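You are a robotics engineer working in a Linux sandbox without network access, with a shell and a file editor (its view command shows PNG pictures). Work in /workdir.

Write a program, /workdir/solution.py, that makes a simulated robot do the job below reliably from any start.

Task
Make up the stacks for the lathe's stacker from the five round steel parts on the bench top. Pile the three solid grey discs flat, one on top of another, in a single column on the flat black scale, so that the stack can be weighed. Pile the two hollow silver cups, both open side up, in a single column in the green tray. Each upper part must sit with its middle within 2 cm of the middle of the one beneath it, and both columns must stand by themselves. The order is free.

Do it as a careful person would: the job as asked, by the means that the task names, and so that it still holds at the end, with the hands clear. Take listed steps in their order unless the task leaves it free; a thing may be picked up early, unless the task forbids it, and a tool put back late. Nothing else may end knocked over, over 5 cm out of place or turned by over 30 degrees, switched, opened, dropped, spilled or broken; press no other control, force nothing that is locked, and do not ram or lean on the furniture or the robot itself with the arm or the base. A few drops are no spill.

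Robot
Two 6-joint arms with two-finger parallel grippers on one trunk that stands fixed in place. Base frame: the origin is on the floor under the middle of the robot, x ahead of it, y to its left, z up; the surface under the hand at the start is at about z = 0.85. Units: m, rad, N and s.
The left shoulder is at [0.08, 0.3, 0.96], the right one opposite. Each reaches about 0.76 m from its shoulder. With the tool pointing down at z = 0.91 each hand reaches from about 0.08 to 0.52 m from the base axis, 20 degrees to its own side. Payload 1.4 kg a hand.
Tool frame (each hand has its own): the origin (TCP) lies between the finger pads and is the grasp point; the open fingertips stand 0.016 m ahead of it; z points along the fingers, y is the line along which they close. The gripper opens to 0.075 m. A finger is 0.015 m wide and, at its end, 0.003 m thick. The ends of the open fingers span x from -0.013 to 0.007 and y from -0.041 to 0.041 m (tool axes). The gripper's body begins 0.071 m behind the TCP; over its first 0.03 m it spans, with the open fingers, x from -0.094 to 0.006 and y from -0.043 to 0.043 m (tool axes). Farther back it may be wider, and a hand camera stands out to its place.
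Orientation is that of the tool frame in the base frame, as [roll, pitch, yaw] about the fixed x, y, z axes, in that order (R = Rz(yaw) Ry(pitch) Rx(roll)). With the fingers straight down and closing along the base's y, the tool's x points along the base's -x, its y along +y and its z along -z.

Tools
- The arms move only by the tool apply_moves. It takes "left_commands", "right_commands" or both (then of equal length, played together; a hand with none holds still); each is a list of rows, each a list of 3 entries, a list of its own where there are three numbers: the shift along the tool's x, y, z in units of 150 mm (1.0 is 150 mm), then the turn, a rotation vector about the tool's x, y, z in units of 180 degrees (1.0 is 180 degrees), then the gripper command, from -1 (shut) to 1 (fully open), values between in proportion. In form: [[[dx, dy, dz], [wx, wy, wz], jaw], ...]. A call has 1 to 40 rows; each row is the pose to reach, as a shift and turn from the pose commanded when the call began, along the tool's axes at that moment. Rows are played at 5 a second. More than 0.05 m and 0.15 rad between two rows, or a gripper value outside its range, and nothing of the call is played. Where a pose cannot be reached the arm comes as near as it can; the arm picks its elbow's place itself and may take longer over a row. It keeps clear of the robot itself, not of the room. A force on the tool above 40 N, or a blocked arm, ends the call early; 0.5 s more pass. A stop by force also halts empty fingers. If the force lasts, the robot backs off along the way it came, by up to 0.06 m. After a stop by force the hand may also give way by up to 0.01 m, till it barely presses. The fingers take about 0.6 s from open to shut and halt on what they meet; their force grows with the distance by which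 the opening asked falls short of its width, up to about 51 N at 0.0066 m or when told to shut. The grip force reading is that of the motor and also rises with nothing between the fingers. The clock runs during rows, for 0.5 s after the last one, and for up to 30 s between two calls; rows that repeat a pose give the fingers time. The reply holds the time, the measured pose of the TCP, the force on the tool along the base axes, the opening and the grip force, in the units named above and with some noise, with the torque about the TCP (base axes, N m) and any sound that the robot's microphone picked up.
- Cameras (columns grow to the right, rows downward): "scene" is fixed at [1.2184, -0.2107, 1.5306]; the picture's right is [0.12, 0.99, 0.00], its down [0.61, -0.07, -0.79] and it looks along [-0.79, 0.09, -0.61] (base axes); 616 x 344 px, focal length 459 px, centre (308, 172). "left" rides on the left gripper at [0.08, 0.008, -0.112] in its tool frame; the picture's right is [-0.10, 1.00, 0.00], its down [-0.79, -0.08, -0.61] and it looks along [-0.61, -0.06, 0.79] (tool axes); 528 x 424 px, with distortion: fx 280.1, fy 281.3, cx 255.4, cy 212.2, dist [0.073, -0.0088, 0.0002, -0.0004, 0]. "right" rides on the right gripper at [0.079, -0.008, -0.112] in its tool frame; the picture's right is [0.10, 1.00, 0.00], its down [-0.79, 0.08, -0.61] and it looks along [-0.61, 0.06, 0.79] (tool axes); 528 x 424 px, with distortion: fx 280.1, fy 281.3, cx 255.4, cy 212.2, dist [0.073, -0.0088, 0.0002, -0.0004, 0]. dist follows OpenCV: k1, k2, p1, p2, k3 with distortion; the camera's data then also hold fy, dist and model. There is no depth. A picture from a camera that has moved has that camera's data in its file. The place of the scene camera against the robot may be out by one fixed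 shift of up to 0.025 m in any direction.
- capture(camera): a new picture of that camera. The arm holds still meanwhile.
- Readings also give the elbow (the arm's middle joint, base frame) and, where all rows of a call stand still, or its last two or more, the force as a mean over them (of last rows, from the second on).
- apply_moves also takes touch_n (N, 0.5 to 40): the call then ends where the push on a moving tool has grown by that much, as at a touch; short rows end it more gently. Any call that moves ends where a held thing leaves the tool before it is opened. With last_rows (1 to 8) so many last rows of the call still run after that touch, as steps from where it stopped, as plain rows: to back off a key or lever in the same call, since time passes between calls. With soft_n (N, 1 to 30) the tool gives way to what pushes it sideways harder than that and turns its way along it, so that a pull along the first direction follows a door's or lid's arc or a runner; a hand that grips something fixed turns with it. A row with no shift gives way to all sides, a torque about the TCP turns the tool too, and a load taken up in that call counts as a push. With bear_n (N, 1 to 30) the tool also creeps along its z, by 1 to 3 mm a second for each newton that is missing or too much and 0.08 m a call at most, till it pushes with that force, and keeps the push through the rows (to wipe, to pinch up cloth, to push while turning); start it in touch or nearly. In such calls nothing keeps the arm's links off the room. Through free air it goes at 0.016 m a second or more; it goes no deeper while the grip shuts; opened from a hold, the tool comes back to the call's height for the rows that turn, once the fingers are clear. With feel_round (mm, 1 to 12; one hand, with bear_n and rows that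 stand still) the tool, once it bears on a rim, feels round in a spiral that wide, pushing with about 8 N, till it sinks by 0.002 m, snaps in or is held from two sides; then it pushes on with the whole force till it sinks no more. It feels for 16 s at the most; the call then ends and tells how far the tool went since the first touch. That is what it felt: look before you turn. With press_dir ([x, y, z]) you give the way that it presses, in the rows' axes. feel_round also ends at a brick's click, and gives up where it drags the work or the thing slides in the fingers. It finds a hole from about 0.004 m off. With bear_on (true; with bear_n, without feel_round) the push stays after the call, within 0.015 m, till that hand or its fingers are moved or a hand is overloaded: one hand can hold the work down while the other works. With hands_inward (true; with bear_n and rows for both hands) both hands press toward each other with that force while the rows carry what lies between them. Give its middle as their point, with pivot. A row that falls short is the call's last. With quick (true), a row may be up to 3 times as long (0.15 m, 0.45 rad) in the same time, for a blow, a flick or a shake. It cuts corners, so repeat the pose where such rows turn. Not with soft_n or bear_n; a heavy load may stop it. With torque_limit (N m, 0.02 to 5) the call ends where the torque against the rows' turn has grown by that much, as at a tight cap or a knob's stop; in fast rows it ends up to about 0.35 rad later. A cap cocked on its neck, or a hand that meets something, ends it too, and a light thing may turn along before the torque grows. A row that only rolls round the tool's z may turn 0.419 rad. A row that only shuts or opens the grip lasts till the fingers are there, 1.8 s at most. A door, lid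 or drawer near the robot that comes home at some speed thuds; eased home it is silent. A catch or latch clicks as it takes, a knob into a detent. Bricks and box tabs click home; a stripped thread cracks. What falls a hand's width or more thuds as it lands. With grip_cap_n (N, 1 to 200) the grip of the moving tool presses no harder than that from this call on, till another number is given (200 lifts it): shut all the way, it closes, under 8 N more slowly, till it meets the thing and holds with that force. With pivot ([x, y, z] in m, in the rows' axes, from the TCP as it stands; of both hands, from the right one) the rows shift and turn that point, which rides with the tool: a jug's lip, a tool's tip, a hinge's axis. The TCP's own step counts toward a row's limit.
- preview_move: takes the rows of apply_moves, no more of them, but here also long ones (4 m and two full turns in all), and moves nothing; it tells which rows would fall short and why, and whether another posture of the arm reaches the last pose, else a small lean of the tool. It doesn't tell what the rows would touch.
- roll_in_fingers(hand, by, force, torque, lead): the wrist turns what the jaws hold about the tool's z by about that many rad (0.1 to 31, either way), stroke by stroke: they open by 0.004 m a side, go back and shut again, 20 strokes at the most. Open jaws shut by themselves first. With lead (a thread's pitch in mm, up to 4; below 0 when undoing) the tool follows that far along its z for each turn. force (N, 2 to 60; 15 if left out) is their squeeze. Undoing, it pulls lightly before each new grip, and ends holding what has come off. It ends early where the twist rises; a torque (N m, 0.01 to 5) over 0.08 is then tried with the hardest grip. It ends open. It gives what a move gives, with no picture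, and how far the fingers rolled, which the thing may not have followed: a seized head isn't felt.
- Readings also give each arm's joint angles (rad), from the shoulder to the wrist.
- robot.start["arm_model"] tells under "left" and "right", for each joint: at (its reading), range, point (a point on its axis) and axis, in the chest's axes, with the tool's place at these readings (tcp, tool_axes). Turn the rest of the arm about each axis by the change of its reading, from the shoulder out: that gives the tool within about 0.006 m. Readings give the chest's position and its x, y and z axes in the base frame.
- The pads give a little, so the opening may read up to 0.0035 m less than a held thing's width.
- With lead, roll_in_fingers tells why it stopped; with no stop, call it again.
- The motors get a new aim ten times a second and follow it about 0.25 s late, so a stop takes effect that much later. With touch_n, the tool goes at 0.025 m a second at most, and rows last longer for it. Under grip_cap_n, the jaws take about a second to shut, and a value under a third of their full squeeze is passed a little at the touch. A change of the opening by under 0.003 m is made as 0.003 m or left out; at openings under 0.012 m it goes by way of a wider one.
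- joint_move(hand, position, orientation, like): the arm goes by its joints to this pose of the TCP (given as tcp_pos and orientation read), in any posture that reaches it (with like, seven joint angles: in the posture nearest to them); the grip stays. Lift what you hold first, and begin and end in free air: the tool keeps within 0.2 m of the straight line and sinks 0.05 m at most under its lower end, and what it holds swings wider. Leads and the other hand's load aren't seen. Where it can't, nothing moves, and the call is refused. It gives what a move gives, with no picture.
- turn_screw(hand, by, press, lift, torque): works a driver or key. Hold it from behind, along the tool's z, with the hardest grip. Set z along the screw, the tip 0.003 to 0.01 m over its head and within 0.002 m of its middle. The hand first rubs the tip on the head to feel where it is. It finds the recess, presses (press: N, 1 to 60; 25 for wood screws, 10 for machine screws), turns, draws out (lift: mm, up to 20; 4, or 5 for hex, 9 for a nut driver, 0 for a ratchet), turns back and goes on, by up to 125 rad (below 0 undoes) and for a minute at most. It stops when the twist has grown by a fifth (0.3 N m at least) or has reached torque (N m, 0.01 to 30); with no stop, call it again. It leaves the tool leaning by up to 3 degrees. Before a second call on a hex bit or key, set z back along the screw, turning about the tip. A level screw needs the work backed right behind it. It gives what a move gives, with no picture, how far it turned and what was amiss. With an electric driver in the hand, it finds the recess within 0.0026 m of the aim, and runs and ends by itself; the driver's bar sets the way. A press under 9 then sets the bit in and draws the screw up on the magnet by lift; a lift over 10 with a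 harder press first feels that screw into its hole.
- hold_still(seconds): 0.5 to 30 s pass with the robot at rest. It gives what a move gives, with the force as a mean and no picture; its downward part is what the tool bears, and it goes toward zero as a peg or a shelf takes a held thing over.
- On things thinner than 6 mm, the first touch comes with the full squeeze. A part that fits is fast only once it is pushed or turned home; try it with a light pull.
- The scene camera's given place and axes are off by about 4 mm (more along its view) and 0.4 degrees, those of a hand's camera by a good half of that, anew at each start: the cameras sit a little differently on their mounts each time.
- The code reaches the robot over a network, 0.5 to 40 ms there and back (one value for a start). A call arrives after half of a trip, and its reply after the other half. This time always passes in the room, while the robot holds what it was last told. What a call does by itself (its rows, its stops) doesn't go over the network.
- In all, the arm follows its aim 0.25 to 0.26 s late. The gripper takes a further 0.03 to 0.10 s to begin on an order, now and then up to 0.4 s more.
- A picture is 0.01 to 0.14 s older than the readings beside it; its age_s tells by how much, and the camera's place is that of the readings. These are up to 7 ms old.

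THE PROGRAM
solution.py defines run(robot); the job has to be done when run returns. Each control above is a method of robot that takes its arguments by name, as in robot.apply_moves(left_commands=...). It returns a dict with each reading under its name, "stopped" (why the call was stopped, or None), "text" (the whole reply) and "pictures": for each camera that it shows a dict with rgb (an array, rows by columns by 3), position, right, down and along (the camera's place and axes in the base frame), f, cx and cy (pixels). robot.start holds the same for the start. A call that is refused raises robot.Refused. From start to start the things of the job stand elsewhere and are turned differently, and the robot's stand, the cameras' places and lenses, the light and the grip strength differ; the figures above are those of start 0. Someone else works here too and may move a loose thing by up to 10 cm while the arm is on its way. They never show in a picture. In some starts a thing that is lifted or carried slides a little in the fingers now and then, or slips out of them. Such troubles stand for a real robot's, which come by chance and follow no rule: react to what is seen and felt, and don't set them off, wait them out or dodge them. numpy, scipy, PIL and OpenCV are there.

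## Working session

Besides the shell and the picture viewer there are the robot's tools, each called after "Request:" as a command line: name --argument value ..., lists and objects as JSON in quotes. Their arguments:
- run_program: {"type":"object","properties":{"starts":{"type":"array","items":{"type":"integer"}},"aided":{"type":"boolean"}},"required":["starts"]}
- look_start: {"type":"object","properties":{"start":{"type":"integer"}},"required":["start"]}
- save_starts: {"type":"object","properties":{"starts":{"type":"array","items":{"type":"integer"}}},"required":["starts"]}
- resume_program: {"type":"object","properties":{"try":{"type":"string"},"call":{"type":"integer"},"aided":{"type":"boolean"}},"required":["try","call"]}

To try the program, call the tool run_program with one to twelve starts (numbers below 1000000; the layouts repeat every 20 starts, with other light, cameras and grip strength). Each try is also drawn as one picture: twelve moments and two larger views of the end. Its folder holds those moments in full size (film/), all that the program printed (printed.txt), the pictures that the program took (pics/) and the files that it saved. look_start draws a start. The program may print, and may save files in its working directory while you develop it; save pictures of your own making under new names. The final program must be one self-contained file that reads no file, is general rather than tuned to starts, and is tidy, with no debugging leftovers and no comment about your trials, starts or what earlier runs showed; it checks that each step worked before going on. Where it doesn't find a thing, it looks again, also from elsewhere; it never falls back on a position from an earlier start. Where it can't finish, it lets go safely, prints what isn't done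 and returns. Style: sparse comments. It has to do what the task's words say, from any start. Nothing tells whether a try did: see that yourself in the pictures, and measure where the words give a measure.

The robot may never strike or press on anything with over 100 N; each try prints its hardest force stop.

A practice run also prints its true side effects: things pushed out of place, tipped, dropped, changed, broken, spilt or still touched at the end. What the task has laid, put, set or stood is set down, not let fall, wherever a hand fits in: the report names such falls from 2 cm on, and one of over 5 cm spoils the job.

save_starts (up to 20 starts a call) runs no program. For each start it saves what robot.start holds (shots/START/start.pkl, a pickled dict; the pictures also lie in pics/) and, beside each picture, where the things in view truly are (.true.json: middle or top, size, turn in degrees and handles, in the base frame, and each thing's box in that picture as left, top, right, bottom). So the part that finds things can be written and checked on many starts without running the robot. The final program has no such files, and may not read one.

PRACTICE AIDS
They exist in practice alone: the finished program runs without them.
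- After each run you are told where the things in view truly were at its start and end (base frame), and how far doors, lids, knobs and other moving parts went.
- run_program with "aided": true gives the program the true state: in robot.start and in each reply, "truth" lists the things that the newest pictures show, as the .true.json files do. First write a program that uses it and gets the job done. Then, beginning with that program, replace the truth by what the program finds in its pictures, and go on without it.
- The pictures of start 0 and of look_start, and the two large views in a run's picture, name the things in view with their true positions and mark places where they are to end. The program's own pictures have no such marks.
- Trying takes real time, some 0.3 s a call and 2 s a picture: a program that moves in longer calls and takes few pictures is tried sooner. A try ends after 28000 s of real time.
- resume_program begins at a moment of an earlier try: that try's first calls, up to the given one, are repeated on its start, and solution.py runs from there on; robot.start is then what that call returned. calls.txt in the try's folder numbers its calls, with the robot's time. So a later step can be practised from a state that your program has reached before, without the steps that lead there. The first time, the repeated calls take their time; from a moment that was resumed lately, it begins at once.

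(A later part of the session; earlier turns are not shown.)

View /workdir/v/sc0.png

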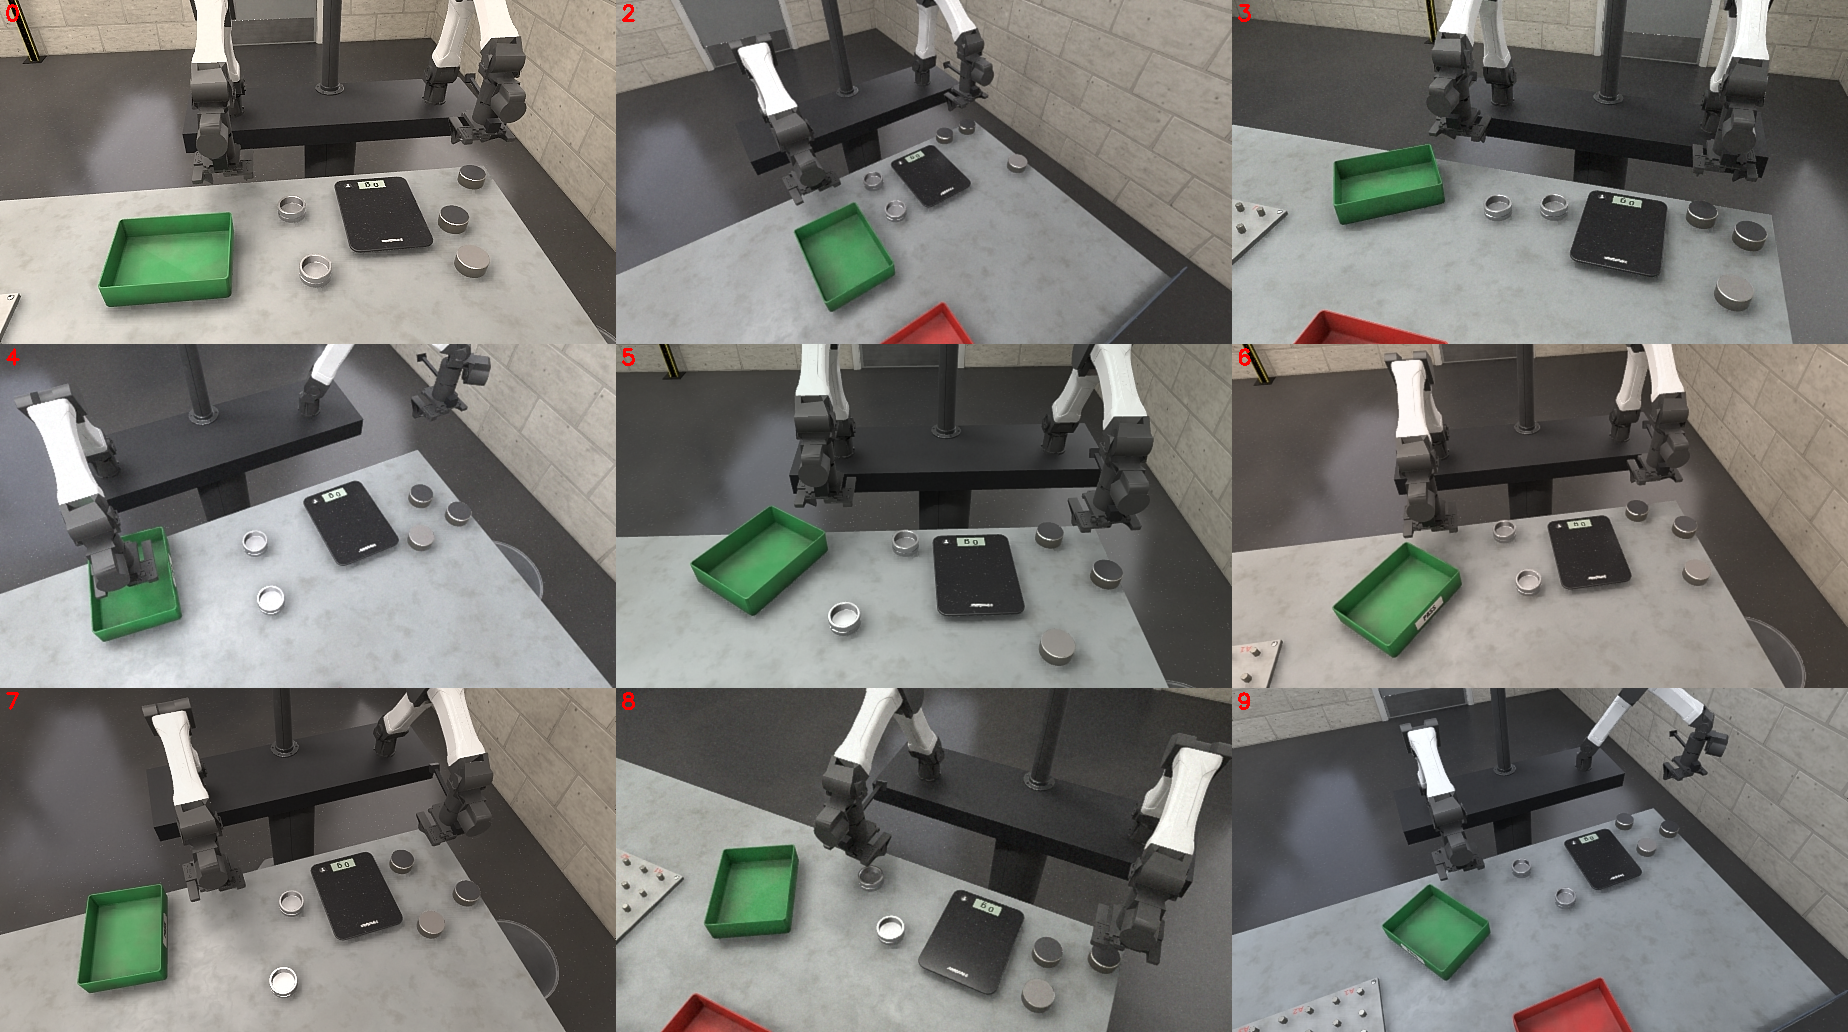

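View /workdir/v/sc1.png

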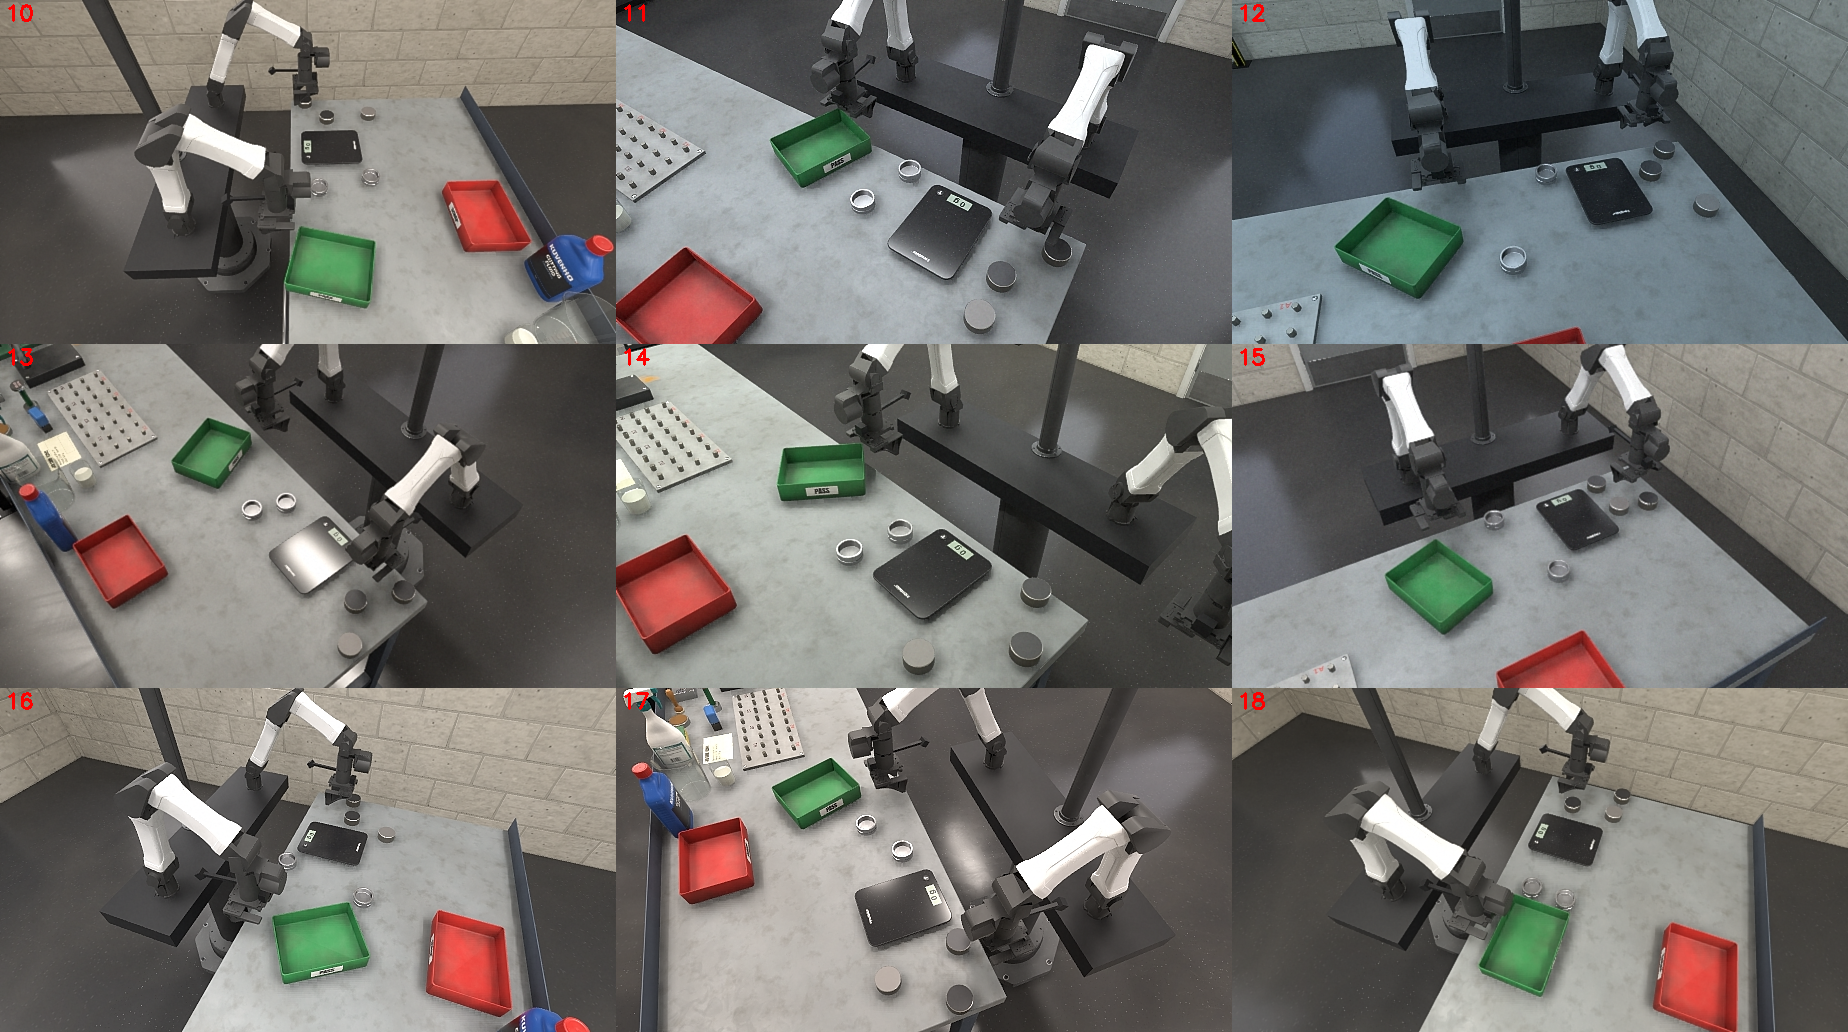

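```bash
cd /workdir; cat > /tmp/c.py <<'E'
import json,pickle,numpy as np,cv2
def proj(c,P):
    R=np.array([c['right'],c['down'],c['along']]);Q=(np.asarray(P)-c['position'])@R.T
    x,y=Q[...,0]/Q[...,2],Q[...,1]/Q[...,2]
    if 'dist' in c:
        k1,k2,p1,p2,k3=c['dist'];r2=x*x+y*y;g=1+k1*r2+k2*r2*r2
        x,y=x*g+2*p1*x*y+p2*(r2+2*x*x),y*g+p1*(r2+2*y*y)+2*p2*x*y
    return np.stack([c['f']*x+c['cx'],c.get('fy',c['f'])*y+c['cy']],-1)
a=np.linspace(0,6.283,100)
crops=[];ims=[]
for s in range(20):
    try: d=pickle.load(open(f'shots/{s}/start.pkl','rb'))
    except: continue
    for cam in ['scene','left','right']:
        c=d['pictures'][cam];T=json.load(open(f'shots/{s}/pics/000_{cam}.true.json'))['things']
        E=[];im=c['rgb'][:,:,::-1].copy()
        for t in T:
            if t['name'] in('steel billet','turned bearing cup') and 'box' in t:
                P=np.array([[t['centre'][0]+.03*np.cos(u),t['centre'][1]+.03*np.sin(u),z] for z in t['foot_top_z'] for u in a])
                p=proj(c,P);b=np.r_[p.min(0),p.max(0)]
                E.append(np.round(np.array(t['box'])-b,0).tolist())
                for q in p: cv2.circle(im,(int(q[0]),int(q[1])),1,(0,0,255),-1)
                if cam=='scene' and s in(0,5,8,14):
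                    x,y=(np.array(t['box'][:2])+t['box'][2:])//2
                    crops.append(cv2.resize(cv2.getRectSubPix(c['rgb'][:,:,::-1].copy(),(56,56),(float(x),float(y))),None,fx=5,fy=5,interpolation=cv2.INTER_CUBIC))
        if cam=='scene': print(s,cam,np.round(np.median(E,0),1), {k:v for k,v in c.items() if k in('dist',)})
        elif E: print('    ',cam,E,c['f'],c['cx'],c['cy'],c['rgb'].shape); ims.append(cv2.resize(im,(528,424)))
cv2.imwrite('v/crops.png',np.vstack([np.hstack(crops[i*5:i*5+5]) for i in range(4)]))
cv2.imwrite('v/h.png',np.vstack([np.hstack(ims[i*3:i*3+3]) for i in range(3)]))
E
python3 /tmp/c.py
```

```text
0 scene [ 1. -4.  0. -5.] {}
     left [[-4.0, 48.0, -52.0, 11.0], [8.0, 7.0, 0.0, -8.0]] 280.1 255.4 212.2 (424, 528, 3)
     right [[32.0, -12.0, -14.0, -38.0], [46.0, 2.0, -10.0, -35.0]] 280.1 255.4 212.2 (424, 528, 3)
2 scene [ 6. -1.  5. -2.] {}
     left [[-4.0, -4.0, -47.0, -25.0], [7.0, -2.0, -4.0, -6.0]] 280.1 255.4 212.2 (424, 528, 3)
     right [[-9.0, -1.0, -24.0, -5.0], [27.0, 14.0, -9.0, -3.0]] 280.1 255.4 212.2 (424, 528, 3)
3 scene [ 8.  0.  7. -2.] {}
     left [[-11.0, 1.0, -9.0, 3.0], [13.0, 5.0, -43.0, -58.0]] 280.1 255.4 212.2 (424, 528, 3)
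     right [[-11.0, 26.0, -35.0, 32.0], [37.0, 39.0, -11.0, 25.0]] 280.1 255.4 212.2 (424, 528, 3)
4 scene [-5. -8. -6. -8.] {}
     left [[12.0, -7.0, -18.0, -9.0], [14.0, -11.0, 10.0, -24.0]] 280.1 255.4 212.2 (424, 528, 3)
     right [[20.0, -9.0, -8.0, -5.0]] 280.1 255.4 212.2 (424, 528, 3)
5 scene [-5.  6. -5.  5.] {}
     left [[-2.0, -3.0, -2.0, -2.0], [-9.0, 40.0, -57.0, 1.0], [-2.0, 6.0, -9.0, -12.0]] 280.1 255.4 212.2 (424, 528, 3)
     right [[2.0, -2.0, -38.0, -27.0], [25.0, -1.0, 4.0, -0.0]] 280.1 255.4 212.2 (424, 528, 3)
6 scene [-1.  7. -1.  7.] {}
     left [[37.0, -4.0, 4.0, -7.0], [57.0, -13.0, 11.0, -13.0]] 280.1 255.4 212.2 (424, 528, 3)
     right [[2.0, 9.0, -83.0, 5.0], [1.0, 0.0, -7.0, 0.0]] 280.1 255.4 212.2 (424, 528, 3)
7 scene [-5.  0. -5. -1.] {}
     left [[-3.0, 14.0, -29.0, 21.0], [-7.0, 52.0, -50.0, 16.0]] 280.1 255.4 212.2 (424, 528, 3)
     right [[27.0, 3.0, -18.0, -1.0]] 280.1 255.4 212.2 (424, 528, 3)
8 scene [-6.  7. -5.  6.] {}
     left [[-13.0, 1.0, -49.0, -8.0], [-6.0, 4.0, -9.0, 0.0]] 280.1 255.4 212.2 (424, 528, 3)
     right [[7.0, -2.0, -26.0, 1.0], [40.0, 10.0, 29.0, 8.0]] 280.1 255.4 212.2 (424, 528, 3)
9 scene [6. 0. 6. 0.] {}
     left [[141.0, 21.0, 36.0, 6.0], [34.0, 14.0, 28.0, 10.0], [27.0, 15.0, 0.0, 17.0]] 280.1 255.4 212.2 (424, 528, 3)
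     right [[7.0, 3.0, -33.0, 4.0], [4.0, 6.0, 7.0, 11.0]] 280.1 255.4 212.2 (424, 528, 3)
10 scene [ 3. -2.  3. -2.] {}
     left [[1.0, 0.0, 2.0, -0.0]] 280.1 255.4 212.2 (424, 528, 3)
     right [[71.0, 35.0, 10.0, -7.0], [52.0, 19.0, 15.0, -7.0]] 280.1 255.4 212.2 (424, 528, 3)
11 scene [6. 5. 6. 4.] {}
     left [[4.0, 0.0, -36.0, -36.0], [0.0, 0.0, -3.0, -12.0]] 280.1 255.4 212.2 (424, 528, 3)
     right [[-19.0, -0.0, -104.0, -7.0], [1.0, -9.0, -20.0, -11.0]] 280.1 255.4 212.2 (424, 528, 3)
12 scene [4. 2. 3. 2.] {}
     left [[8.0, -9.0, -15.0, -40.0], [3.0, -6.0, -35.0, -36.0], [74.0, -25.0, 30.0, -30.0]] 280.1 255.4 212.2 (424, 528, 3)
13 scene [6. 2. 6. 2.] {}
     left [[0.0, 7.0, -22.0, 8.0], [-6.0, 1.0, -38.0, -46.0]] 280.1 255.4 212.2 (424, 528, 3)
     right [[11.0, -29.0, -52.0, -31.0], [14.0, -24.0, 15.0, -23.0]] 280.1 255.4 212.2 (424, 528, 3)
14 scene [8. 6. 8. 5.] {}
     left [[99.0, -11.0, 10.0, -20.0], [13.0, -18.0, 3.0, -38.0], [7.0, -12.0, -2.0, -12.0]] 280.1 255.4 212.2 (424, 528, 3)
     right [[-1.0, 26.0, -36.0, 34.0], [-0.0, 31.0, -10.0, 1.0]] 280.1 255.4 212.2 (424, 528, 3)
15 scene [ 0. -2.  0. -3.] {}
     left [[3.0, -22.0, -1.0, -12.0], [-15.0, 4.0, -16.0, 3.0]] 280.1 255.4 212.2 (424, 528, 3)
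     right [[3.0, -5.0, -5.0, -6.0], [11.0, -13.0, -6.0, -15.0]] 280.1 255.4 212.2 (424, 528, 3)
16 scene [-5.  5. -5.  5.] {}
     left [[56.0, 3.0, -4.0, -3.0], [-5.0, 0.0, -27.0, -17.0]] 280.1 255.4 212.2 (424, 528, 3)
     right [[-9.0, 32.0, -158.0, -16.0]] 280.1 255.4 212.2 (424, 528, 3)
17 scene [3. 7. 3. 7.] {}
     left [[2.0, 6.0, -2.0, 4.0]] 280.1 255.4 212.2 (424, 528, 3)
18 scene [-3. -2. -3. -3.] {}
     left [[12.0, 5.0, 4.0, -6.0], [14.0, 0.0, 7.0, -44.0]] 280.1 255.4 212.2 (424, 528, 3)
     right [[31.0, 6.0, 5.0, 6.0], [48.0, 17.0, 7.0, 8.0]] 280.1 255.4 212.2 (424, 528, 3)
19 scene [1. 2. 2. 1.] {}
     left [[-5.0, -8.0, -6.0, -6.0], [-9.0, 9.0, -18.0, 9.0]] 280.1 255.4 212.2 (424, 528, 3)
     right [[30.0, 3.0, 2.0, -10.0], [61.0, 35.0, 1.0, -1.0]] 280.1 255.4 212.2 (424, 528, 3)
```

View /workdir/v/crops.png

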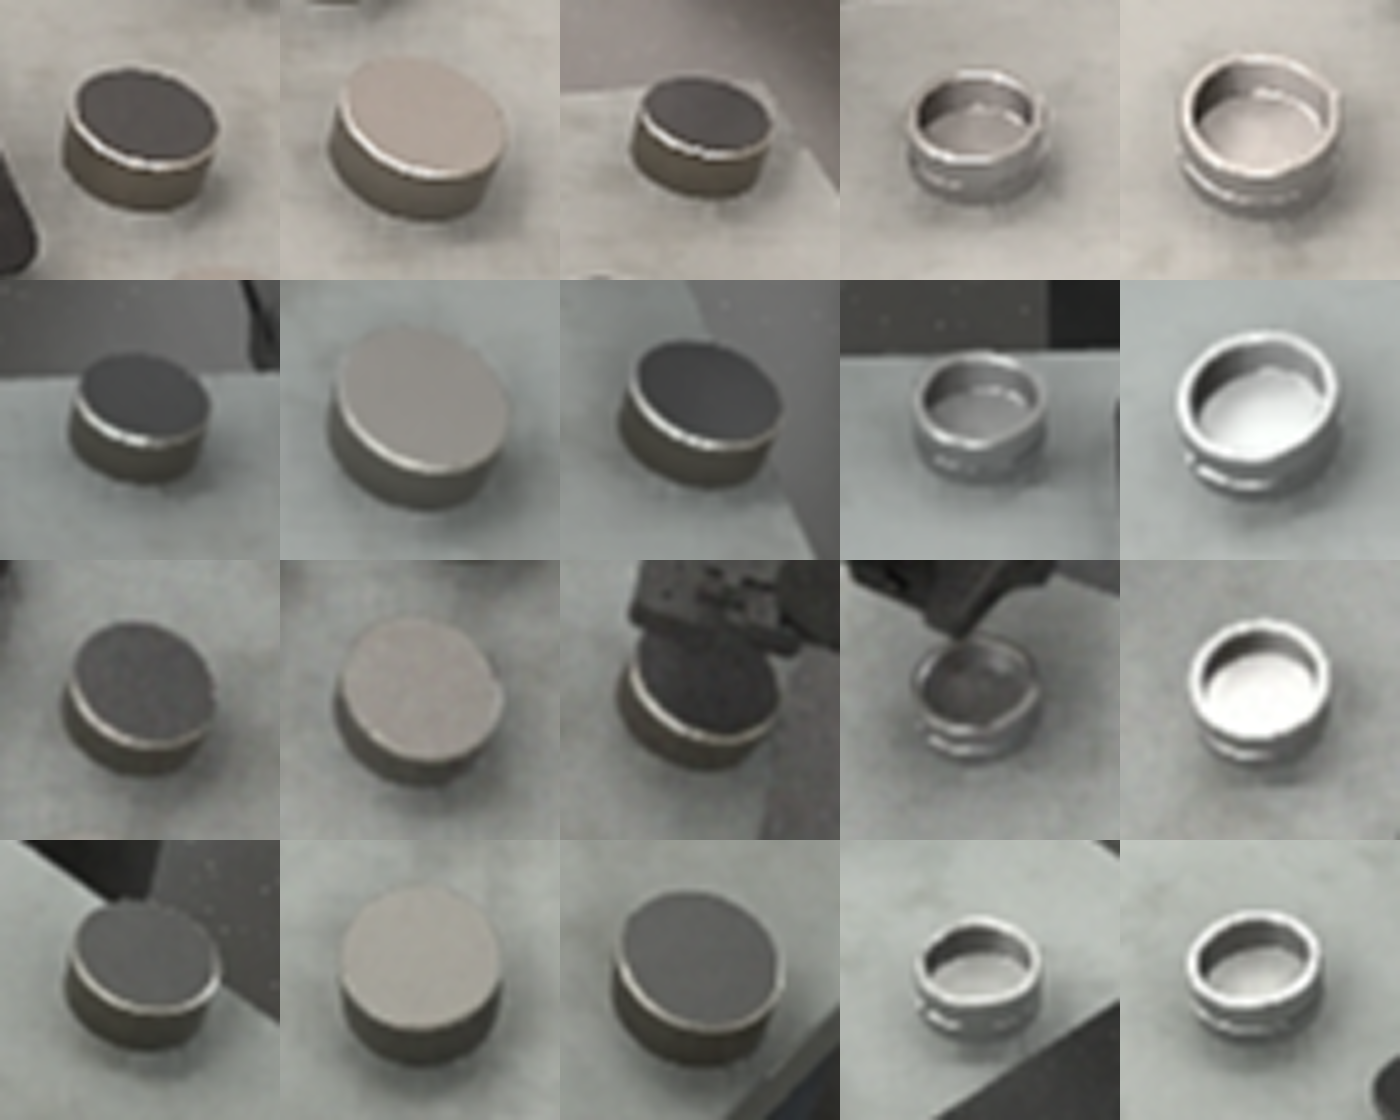

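View /workdir/v/h.png

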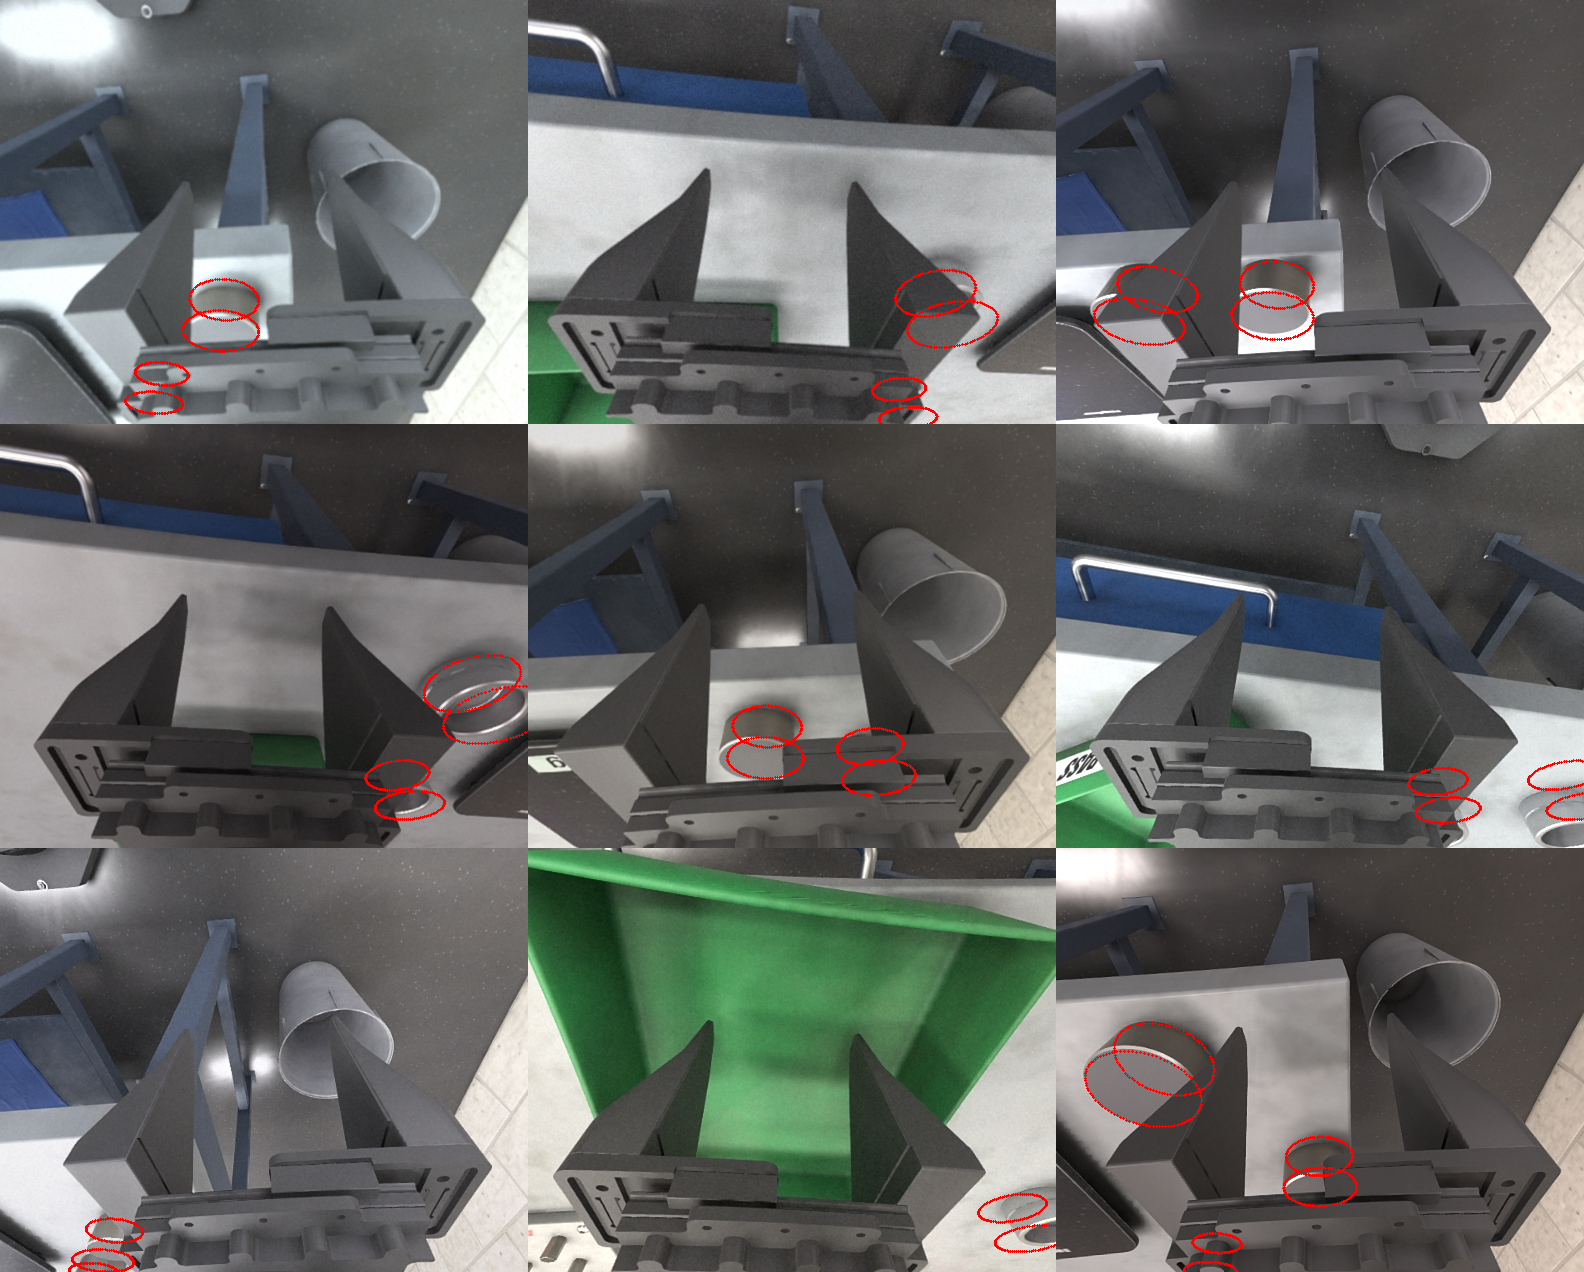

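```bash
cd /workdir; cat > solution.py <<'E'
import numpy as np, pickle, time
from scipy.spatial.transform import Rotation as Rot
LOG=[]
def frame(psi,th):
    c,s,C,S=np.cos(psi),np.sin(psi),np.cos(th),np.sin(th)
    return np.array([[-C*c,-C*s,-S],[-s,c,0],[S*c,S*s,-C]]).T
def run(robot):
    st=robot.start
    print(st['truth'] if 'truth' in st else None)
    last=[st]
    cmd={h:[np.array(st[h+'_tcp_pos']),Rot.from_euler('xyz',st[h+'_orientation']).as_matrix()] for h in('left','right')}
    def log(tag,r):
        LOG.append((tag,{h:(cmd[h][0].copy(),cmd[h][1].copy()) for h in cmd},r)); last[0]=r
        print('##',tag,{h:np.round(cmd[h][0],4).tolist() for h in cmd},list(r.get('pictures',{})),r['stopped'])
        print(r['text'][:1500])
    def go(h,p,R,jaw=1,**k):
        p0,R0=cmd[h]; d=R0.T@(p-p0); w=Rot.from_matrix(R0.T@R).as_rotvec()
        n=int(max(np.linalg.norm(d)/.02,np.linalg.norm(w)/.1))+1
        rows=[[list(d*i/n/.15),list(w*i/n/np.pi),jaw] for i in range(1,n+1)]
        rows+=[rows[-1]]*2
        r=robot.apply_moves(**{h+'_commands':rows},**k); cmd[h]=[np.array(p),R]; log('go '+h,r); return r
    for h in cmd: go(h,cmd[h][0]+[0,0,.13],cmd[h][1])
    log('cap',robot.capture(camera='scene'))
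    for h,c,th in(('left',[.439,.261,.864],25),('right',[.499,-.168,.864],25)):
        c=np.array(c); psi=np.arctan2(c[1]-(.3 if h=='left' else -.3),c[0]-.06)
        R=frame(psi,np.radians(th)); f=np.array([np.cos(psi),np.sin(psi),0])
        p=c+[0,0,.14]-.03*f
        r=robot.joint_move(hand=h,position=list(p),orientation=list(Rot.from_matrix(R).as_euler('xyz'))); cmd[h]=[p,R]; log('jm',r)
        log('cap',robot.capture(camera=h))
        go(h,c+[0,0,.09]-.03*f,R)
        go(h,c+[0,0,.05]-.02*f,R)
        go(h,c+[0,0,.035],R)
        go(h,c+[0,0,.14],R)
    for h,c,th in(('left',[.686,.159,.864],46),('right',[.673,-.139,.864],42)):
        c=np.array(c); psi=np.arctan2(c[1]-(.3 if h=='left' else -.3),c[0]-.06)
        R=frame(psi,np.radians(th)); f=np.array([np.cos(psi),np.sin(psi),0])
        go(h,c+[0,0,.14]-.12*f,frame(psi,np.radians(25)))
        go(h,c+[0,0,.12]-.07*f,R)
        go(h,c+[0,0,.07]-.04*f,R)
        p0,R0=cmd[h]
        r=robot.preview_move(**{h+'_commands':[[list(R0.T@(c+d*f-p0)/.15),[0,0,0],1] for d in(-.02,-.01,0,.01,.02,.03,.04)]}); print(r['text'])
        go(h,c+[0,0,.14]-.2*f,frame(psi,np.radians(25)))
    pickle.dump(LOG,open('log.pkl','wb'))
E
```

```text
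(no output)
```

Request:
run_program --starts '[0]' --aided true

```text
start 0: the program ran to its end; ended at 35 s after 25 calls; force stops 0; side effects: none; picture: runs/002_start0/film.png
truly, at the start (base frame, m): steel billet middle [0.572, 0.166, 0.864], turned -173.0 degrees; parts scale pan top [0.548, 0.02, 0.868], turned -90.0 degrees; steel billet middle [0.686, 0.159, 0.864], turned -104.0 degrees; steel billet middle [0.439, 0.261, 0.864], turned -125.0 degrees; turned bearing cup middle [0.499, -0.168, 0.863], turned 110.0 degrees; pass tray top [0.621, -0.403, 0.854], turned -91.0 degrees; turned bearing cup middle [0.673, -0.139, 0.863], turned 62.0 degrees; pass tray middle [0.621, -0.403, 0.877], turned -91.0 degrees; parts scale tare button middle [0.444, -0.035, 0.869], slid to -0.0 (shut 0.0, open 0.002); left bench drawer middle [0.582, -0.524, 0.713], slid to 0.0 (shut 0.0, open 0.38); parts scale middle [0.53, 0.02, 0.859], turned -90.0 degrees
truly, at the end (base frame, m): steel billet middle [0.572, 0.166, 0.864], turned -173.0 degrees; parts scale pan top [0.548, 0.02, 0.868], turned -90.0 degrees; steel billet middle [0.686, 0.159, 0.864], turned -104.0 degrees; steel billet middle [0.439, 0.261, 0.864], turned -125.0 degrees; turned bearing cup middle [0.499, -0.168, 0.863], turned 110.0 degrees; pass tray top [0.621, -0.403, 0.854], turned -91.0 degrees; turned bearing cup middle [0.673, -0.139, 0.863], turned 62.0 degrees; parts scale tare button middle [0.444, -0.035, 0.869], slid to -0.0 (shut 0.0, open 0.002); parts scale middle [0.53, 0.02, 0.859], turned -90.0 degrees; pass tray middle [0.621, -0.403, 0.877], turned -91.0 degrees
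truly, parts that move: parts scale tare button slides from 0 (shut) to 2 (open) mm: -0 at the start, -0 to -0 on the way, -0 at the end; left bench drawer slides from 0 (shut) to 380 (open) mm: 0 at the start, 0 to 0 on the way, 0 at the end
-4.8]
right_mean force: [-1.76, -0.82, -1.7]
right_ft_torque: [0.04, -0.12, -0.01]
right_opening: 0.075
right_grip_force: 0.1
right_joint angles: [0.262, 0.656, 0.0, 1.052, 0.689, 1.573, 0.002]
right_elbow: [0.235, -0.2531, 1.169]
right joints allow a turn about the tool's z of: [2.094, -2.094]
chest position: [0.0002, -0.0001, 0.9601]
chest axes: [[1.0, 0.0, 0.0], [0.0, 1.0, 0.0], [0.0, 0.0, 1.0]]
## go right {'left': [0.4909, 0.2029, 1.004], 'right': [0.6343, -0.1492, 0.934]} [] None
time: 31.9
left_tcp_pos: [0.4853, 0.206, 1.0013]
left_orientation: [3.14, 0.435, 2.925]
left_ft_force: [4.4, -0.7, 1.9]
left_mean force: [4.37, -0.75, 1.54]
left_ft_torque: [0.02, -0.03, -0.07]
left_opening: 0.075
left_grip_force: 0.0
left_joint angles: [0.218, 0.407, 0.0, 1.264, 1.037, 1.574, 0.002]
left_elbow: [0.1819, 0.2729, 1.2019]
right_tcp_pos: [0.6325, -0.147, 0.94]
right_orientation: [-3.142, 0.728, -2.883]
right_ft_force: [-6.1, -2.3, -1.5]
right_mean force: [-9.86, -2.64, -1.64]
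right_ft_torque: [-0.03, 0.04, 0.0]
right_opening: 0.075
right_grip_force: 0.0
right_joint angles: [0.262, 0.824, 0.0, 0.951, 0.639, 1.573, 0.003]
right_elbow: [0.2658, -0.2448, 1.1401]
right joints allow a turn about the tool's z of: [2.094, -2.094]
chest position: [0.0002, -0.0001, 0.9601]
chest axes: [[1.0, 0.0, 0.0], [0.0, 1.0, 0.0], [0.0, 0.0, 1.0]]
right hand would fall short: row 6, 7 (row 6: the arm is stretched; short by 0.012 m and 0.0 rad; no clear posture reaches the last pose from here; it does with the tool turned by [0.367, -0.297, 0.244] rad about the base axes)
## go right {'left': [0.4909, 0.2029, 1.004], 'right': [0.4796, -0.1898, 1.004]} [] None
time: 34.7
left_tcp_pos: [0.4852, 0.206, 1.0013]
left_orientation: [3.14, 0.435, 2.925]
left_ft_force: [3.7, -1.2, 0.5]
left_mean force: [4.02, -0.73, 0.96]
left_ft_torque: [0.0, 0.0, 0.01]
left_opening: 0.075
left_grip_force: 0.1
left_joint angles: [0.218, 0.407, 0.0, 1.264, 1.037, 1.574, 0.002]
left_elbow: [0.1819, 0.2729, 1.2019]
right_tcp_pos: [0.4824, -0.1886, 1.0022]
right_orientation: [-3.14, 0.44, -2.883]
right_ft_force: [4.2, 1.3, 1.8]
right_mean force: [5.76, 1.77, 2.31]
right_ft_torque: [0.04, -0.01, 0.01]
right_opening: 0.075
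right_grip_force: 0.1
right_joint angles: [0.258, 0.408, 0.0, 1.26, 1.035, 1.573, 0.0]
right_elbow: [0.1809, -0.268, 1.2019]
right joints allow a turn about the tool's z of: [2.094, -2.094]
chest position: [0.0002, -0.0001, 0.9601]
chest axes: [[1.0, 0.0, 0.0], [0.0, 1.0, 0.0], [0.0, 0.0, 1.0]]
```

```bash
cd /workdir; ls -R runs/002_start0 | head -60; cat runs/002_start0/calls.txt | cut -c1-200; grep -n "fall short\|##" runs/002_start0/printed.txt | cut -c1-400; python3 - <<'E'
import pickle,numpy as np,glob
f=glob.glob('runs/002_start0/**/log.pkl',recursive=True); print(f)
L=pickle.load(open(f[0],'rb'))
for tag,cmd,r in L:
    print(tag,r['time'],[np.round((np.array(r[h+'_tcp_pos'])-cmd[h][0])*1000,1).tolist() for h in cmd if h+'_tcp_pos' in r], r.get('left_mean force'), r.get('right_mean force'))
print(L[0][2].keys()); print(L[2][2].keys()); print(L[2][2]['text'])
E
```

```text
runs/002_start0:
calls.txt
film
film.png
log.pkl
pics
printed.txt
solution.py

runs/002_start0/film:
00_0s.png
01_4s.png
02_4s.png
03_10s.png
04_16s.png
05_16s.png
06_21s.png
07_21s.png
08_27s.png
09_35s.png
10_35s.png
11_35s.png

runs/002_start0/pics:
000_left.json
000_left.png
000_right.json
000_right.png
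000_scene.json
000_scene.png
003_scene.json
003_scene.png
005_left.json
005_left.png
012_right.json
012_right.png
1 2.4 s apply_moves
2 4.3 s apply_moves
3 4.3 s capture
4 5.2 s joint_move
5 5.2 s capture
6 6.8 s apply_moves
7 8.3 s apply_moves
8 9.6 s apply_moves
9 11.8 s apply_moves
10 12.7 s joint_move
11 12.7 s capture
12 14.2 s apply_moves
13 15.8 s apply_moves
14 17.1 s apply_moves
15 19.2 s apply_moves
16 21.4 s apply_moves
17 23.1 s apply_moves
18 24.6 s apply_moves
19 24.6 s preview_move
20 27.4 s apply_moves
21 28.9 s apply_moves
22 30.4 s apply_moves
23 31.9 s apply_moves
24 32.0 s preview_move
25 34.7 s apply_moves
2:## go left {'left': [0.3084, 0.3007, 1.015], 'right': [0.3943, -0.3025, 0.8844]} [] None
25:## go right {'left': [0.3084, 0.3007, 1.015], 'right': [0.3943, -0.3025, 1.0144]} [] None
47:## cap {'left': [0.3084, 0.3007, 1.015], 'right': [0.3943, -0.3025, 1.0144]} ['scene'] None
49:## jm {'left': [0.4092, 0.2641, 1.004], 'right': [0.3943, -0.3025, 1.0144]} [] None
69:## cap {'left': [0.4092, 0.2641, 1.004], 'right': [0.3943, -0.3025, 1.0144]} ['left'] None
71:## go left {'left': [0.4092, 0.2641, 0.954], 'right': [0.3943, -0.3025, 1.0144]} [] None
94:## go left {'left': [0.4191, 0.263, 0.914], 'right': [0.3943, -0.3025, 1.0144]} [] None
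117:## go left {'left': [0.439, 0.261, 0.899], 'right': [0.3943, -0.3025, 1.0144]} [] None
140:## go left {'left': [0.439, 0.261, 1.004], 'right': [0.3943, -0.3025, 1.0144]} [] None
163:## jm {'left': [0.439, 0.261, 1.004], 'right': [0.4703, -0.1766, 1.004]} [] None
183:## cap {'left': [0.439, 0.261, 1.004], 'right': [0.4703, -0.1766, 1.004]} ['right'] None
185:## go right {'left': [0.439, 0.261, 1.004], 'right': [0.4703, -0.1766, 0.954]} [] None
208:## go right {'left': [0.439, 0.261, 1.004], 'right': [0.4798, -0.1738, 0.914]} [] None
231:## go right {'left': [0.439, 0.261, 1.004], 'right': [0.499, -0.168, 0.899]} [] None
254:## go right {'left': [0.439, 0.261, 1.004], 'right': [0.499, -0.168, 1.004]} [] None
277:## go left {'left': [0.5689, 0.1854, 1.004], 'right': [0.499, -0.168, 1.004]} [] None
299:## go left {'left': [0.6177, 0.1744, 0.984], 'right': [0.499, -0.168, 1.004]} [] None
322:## go left {'left': [0.647, 0.1678, 0.934], 'right': [0.499, -0.168, 1.004]} [] None
345:left hand would fall short: row 7 (row 7: the arm is stretched; short by 0.006 m and 0.0 rad; no clear posture reaches the last pose from here; it does with the tool turned by [-0.052, -0.262, 0.0] rad about the base axes)
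346:## go left {'left': [0.4909, 0.2029, 1.004], 'right': [0.499, -0.168, 1.004]} [] None
369:## go right {'left': [0.4909, 0.2029, 1.004], 'right': [0.5569, -0.1695, 1.004]} [] None
392:## go right {'left': [0.4909, 0.2029, 1.004], 'right': [0.6053, -0.1568, 0.984]} [] None
415:## go right {'left': [0.4909, 0.2029, 1.004], 'right': [0.6343, -0.1492, 0.934]} [] None
438:right hand would fall short: row 6, 7 (row 6: the arm is stretched; short by 0.012 m and 0.0 rad; no clear posture reaches the last pose from here; it does with the tool turned by [0.367, -0.297, 0.244] rad about the base axes)
439:## go right {'left': [0.4909, 0.2029, 1.004], 'right': [0.4796, -0.1898, 1.004]} [] None
['runs/002_start0/log.pkl']
go left 2.4 [[-0.9, -0.6, -2.6], [0.0, -0.1, 0.0]] [-1.84, 0.39, -2.19] [-0.26, -0.21, -0.66]
go right 4.3 [[-0.9, -0.6, -2.5], [-1.0, -0.3, -10.5]] None NoneTraceback (most recent call last):
  File "<stdin>", line 5, in <module>
KeyError: 'time'
```

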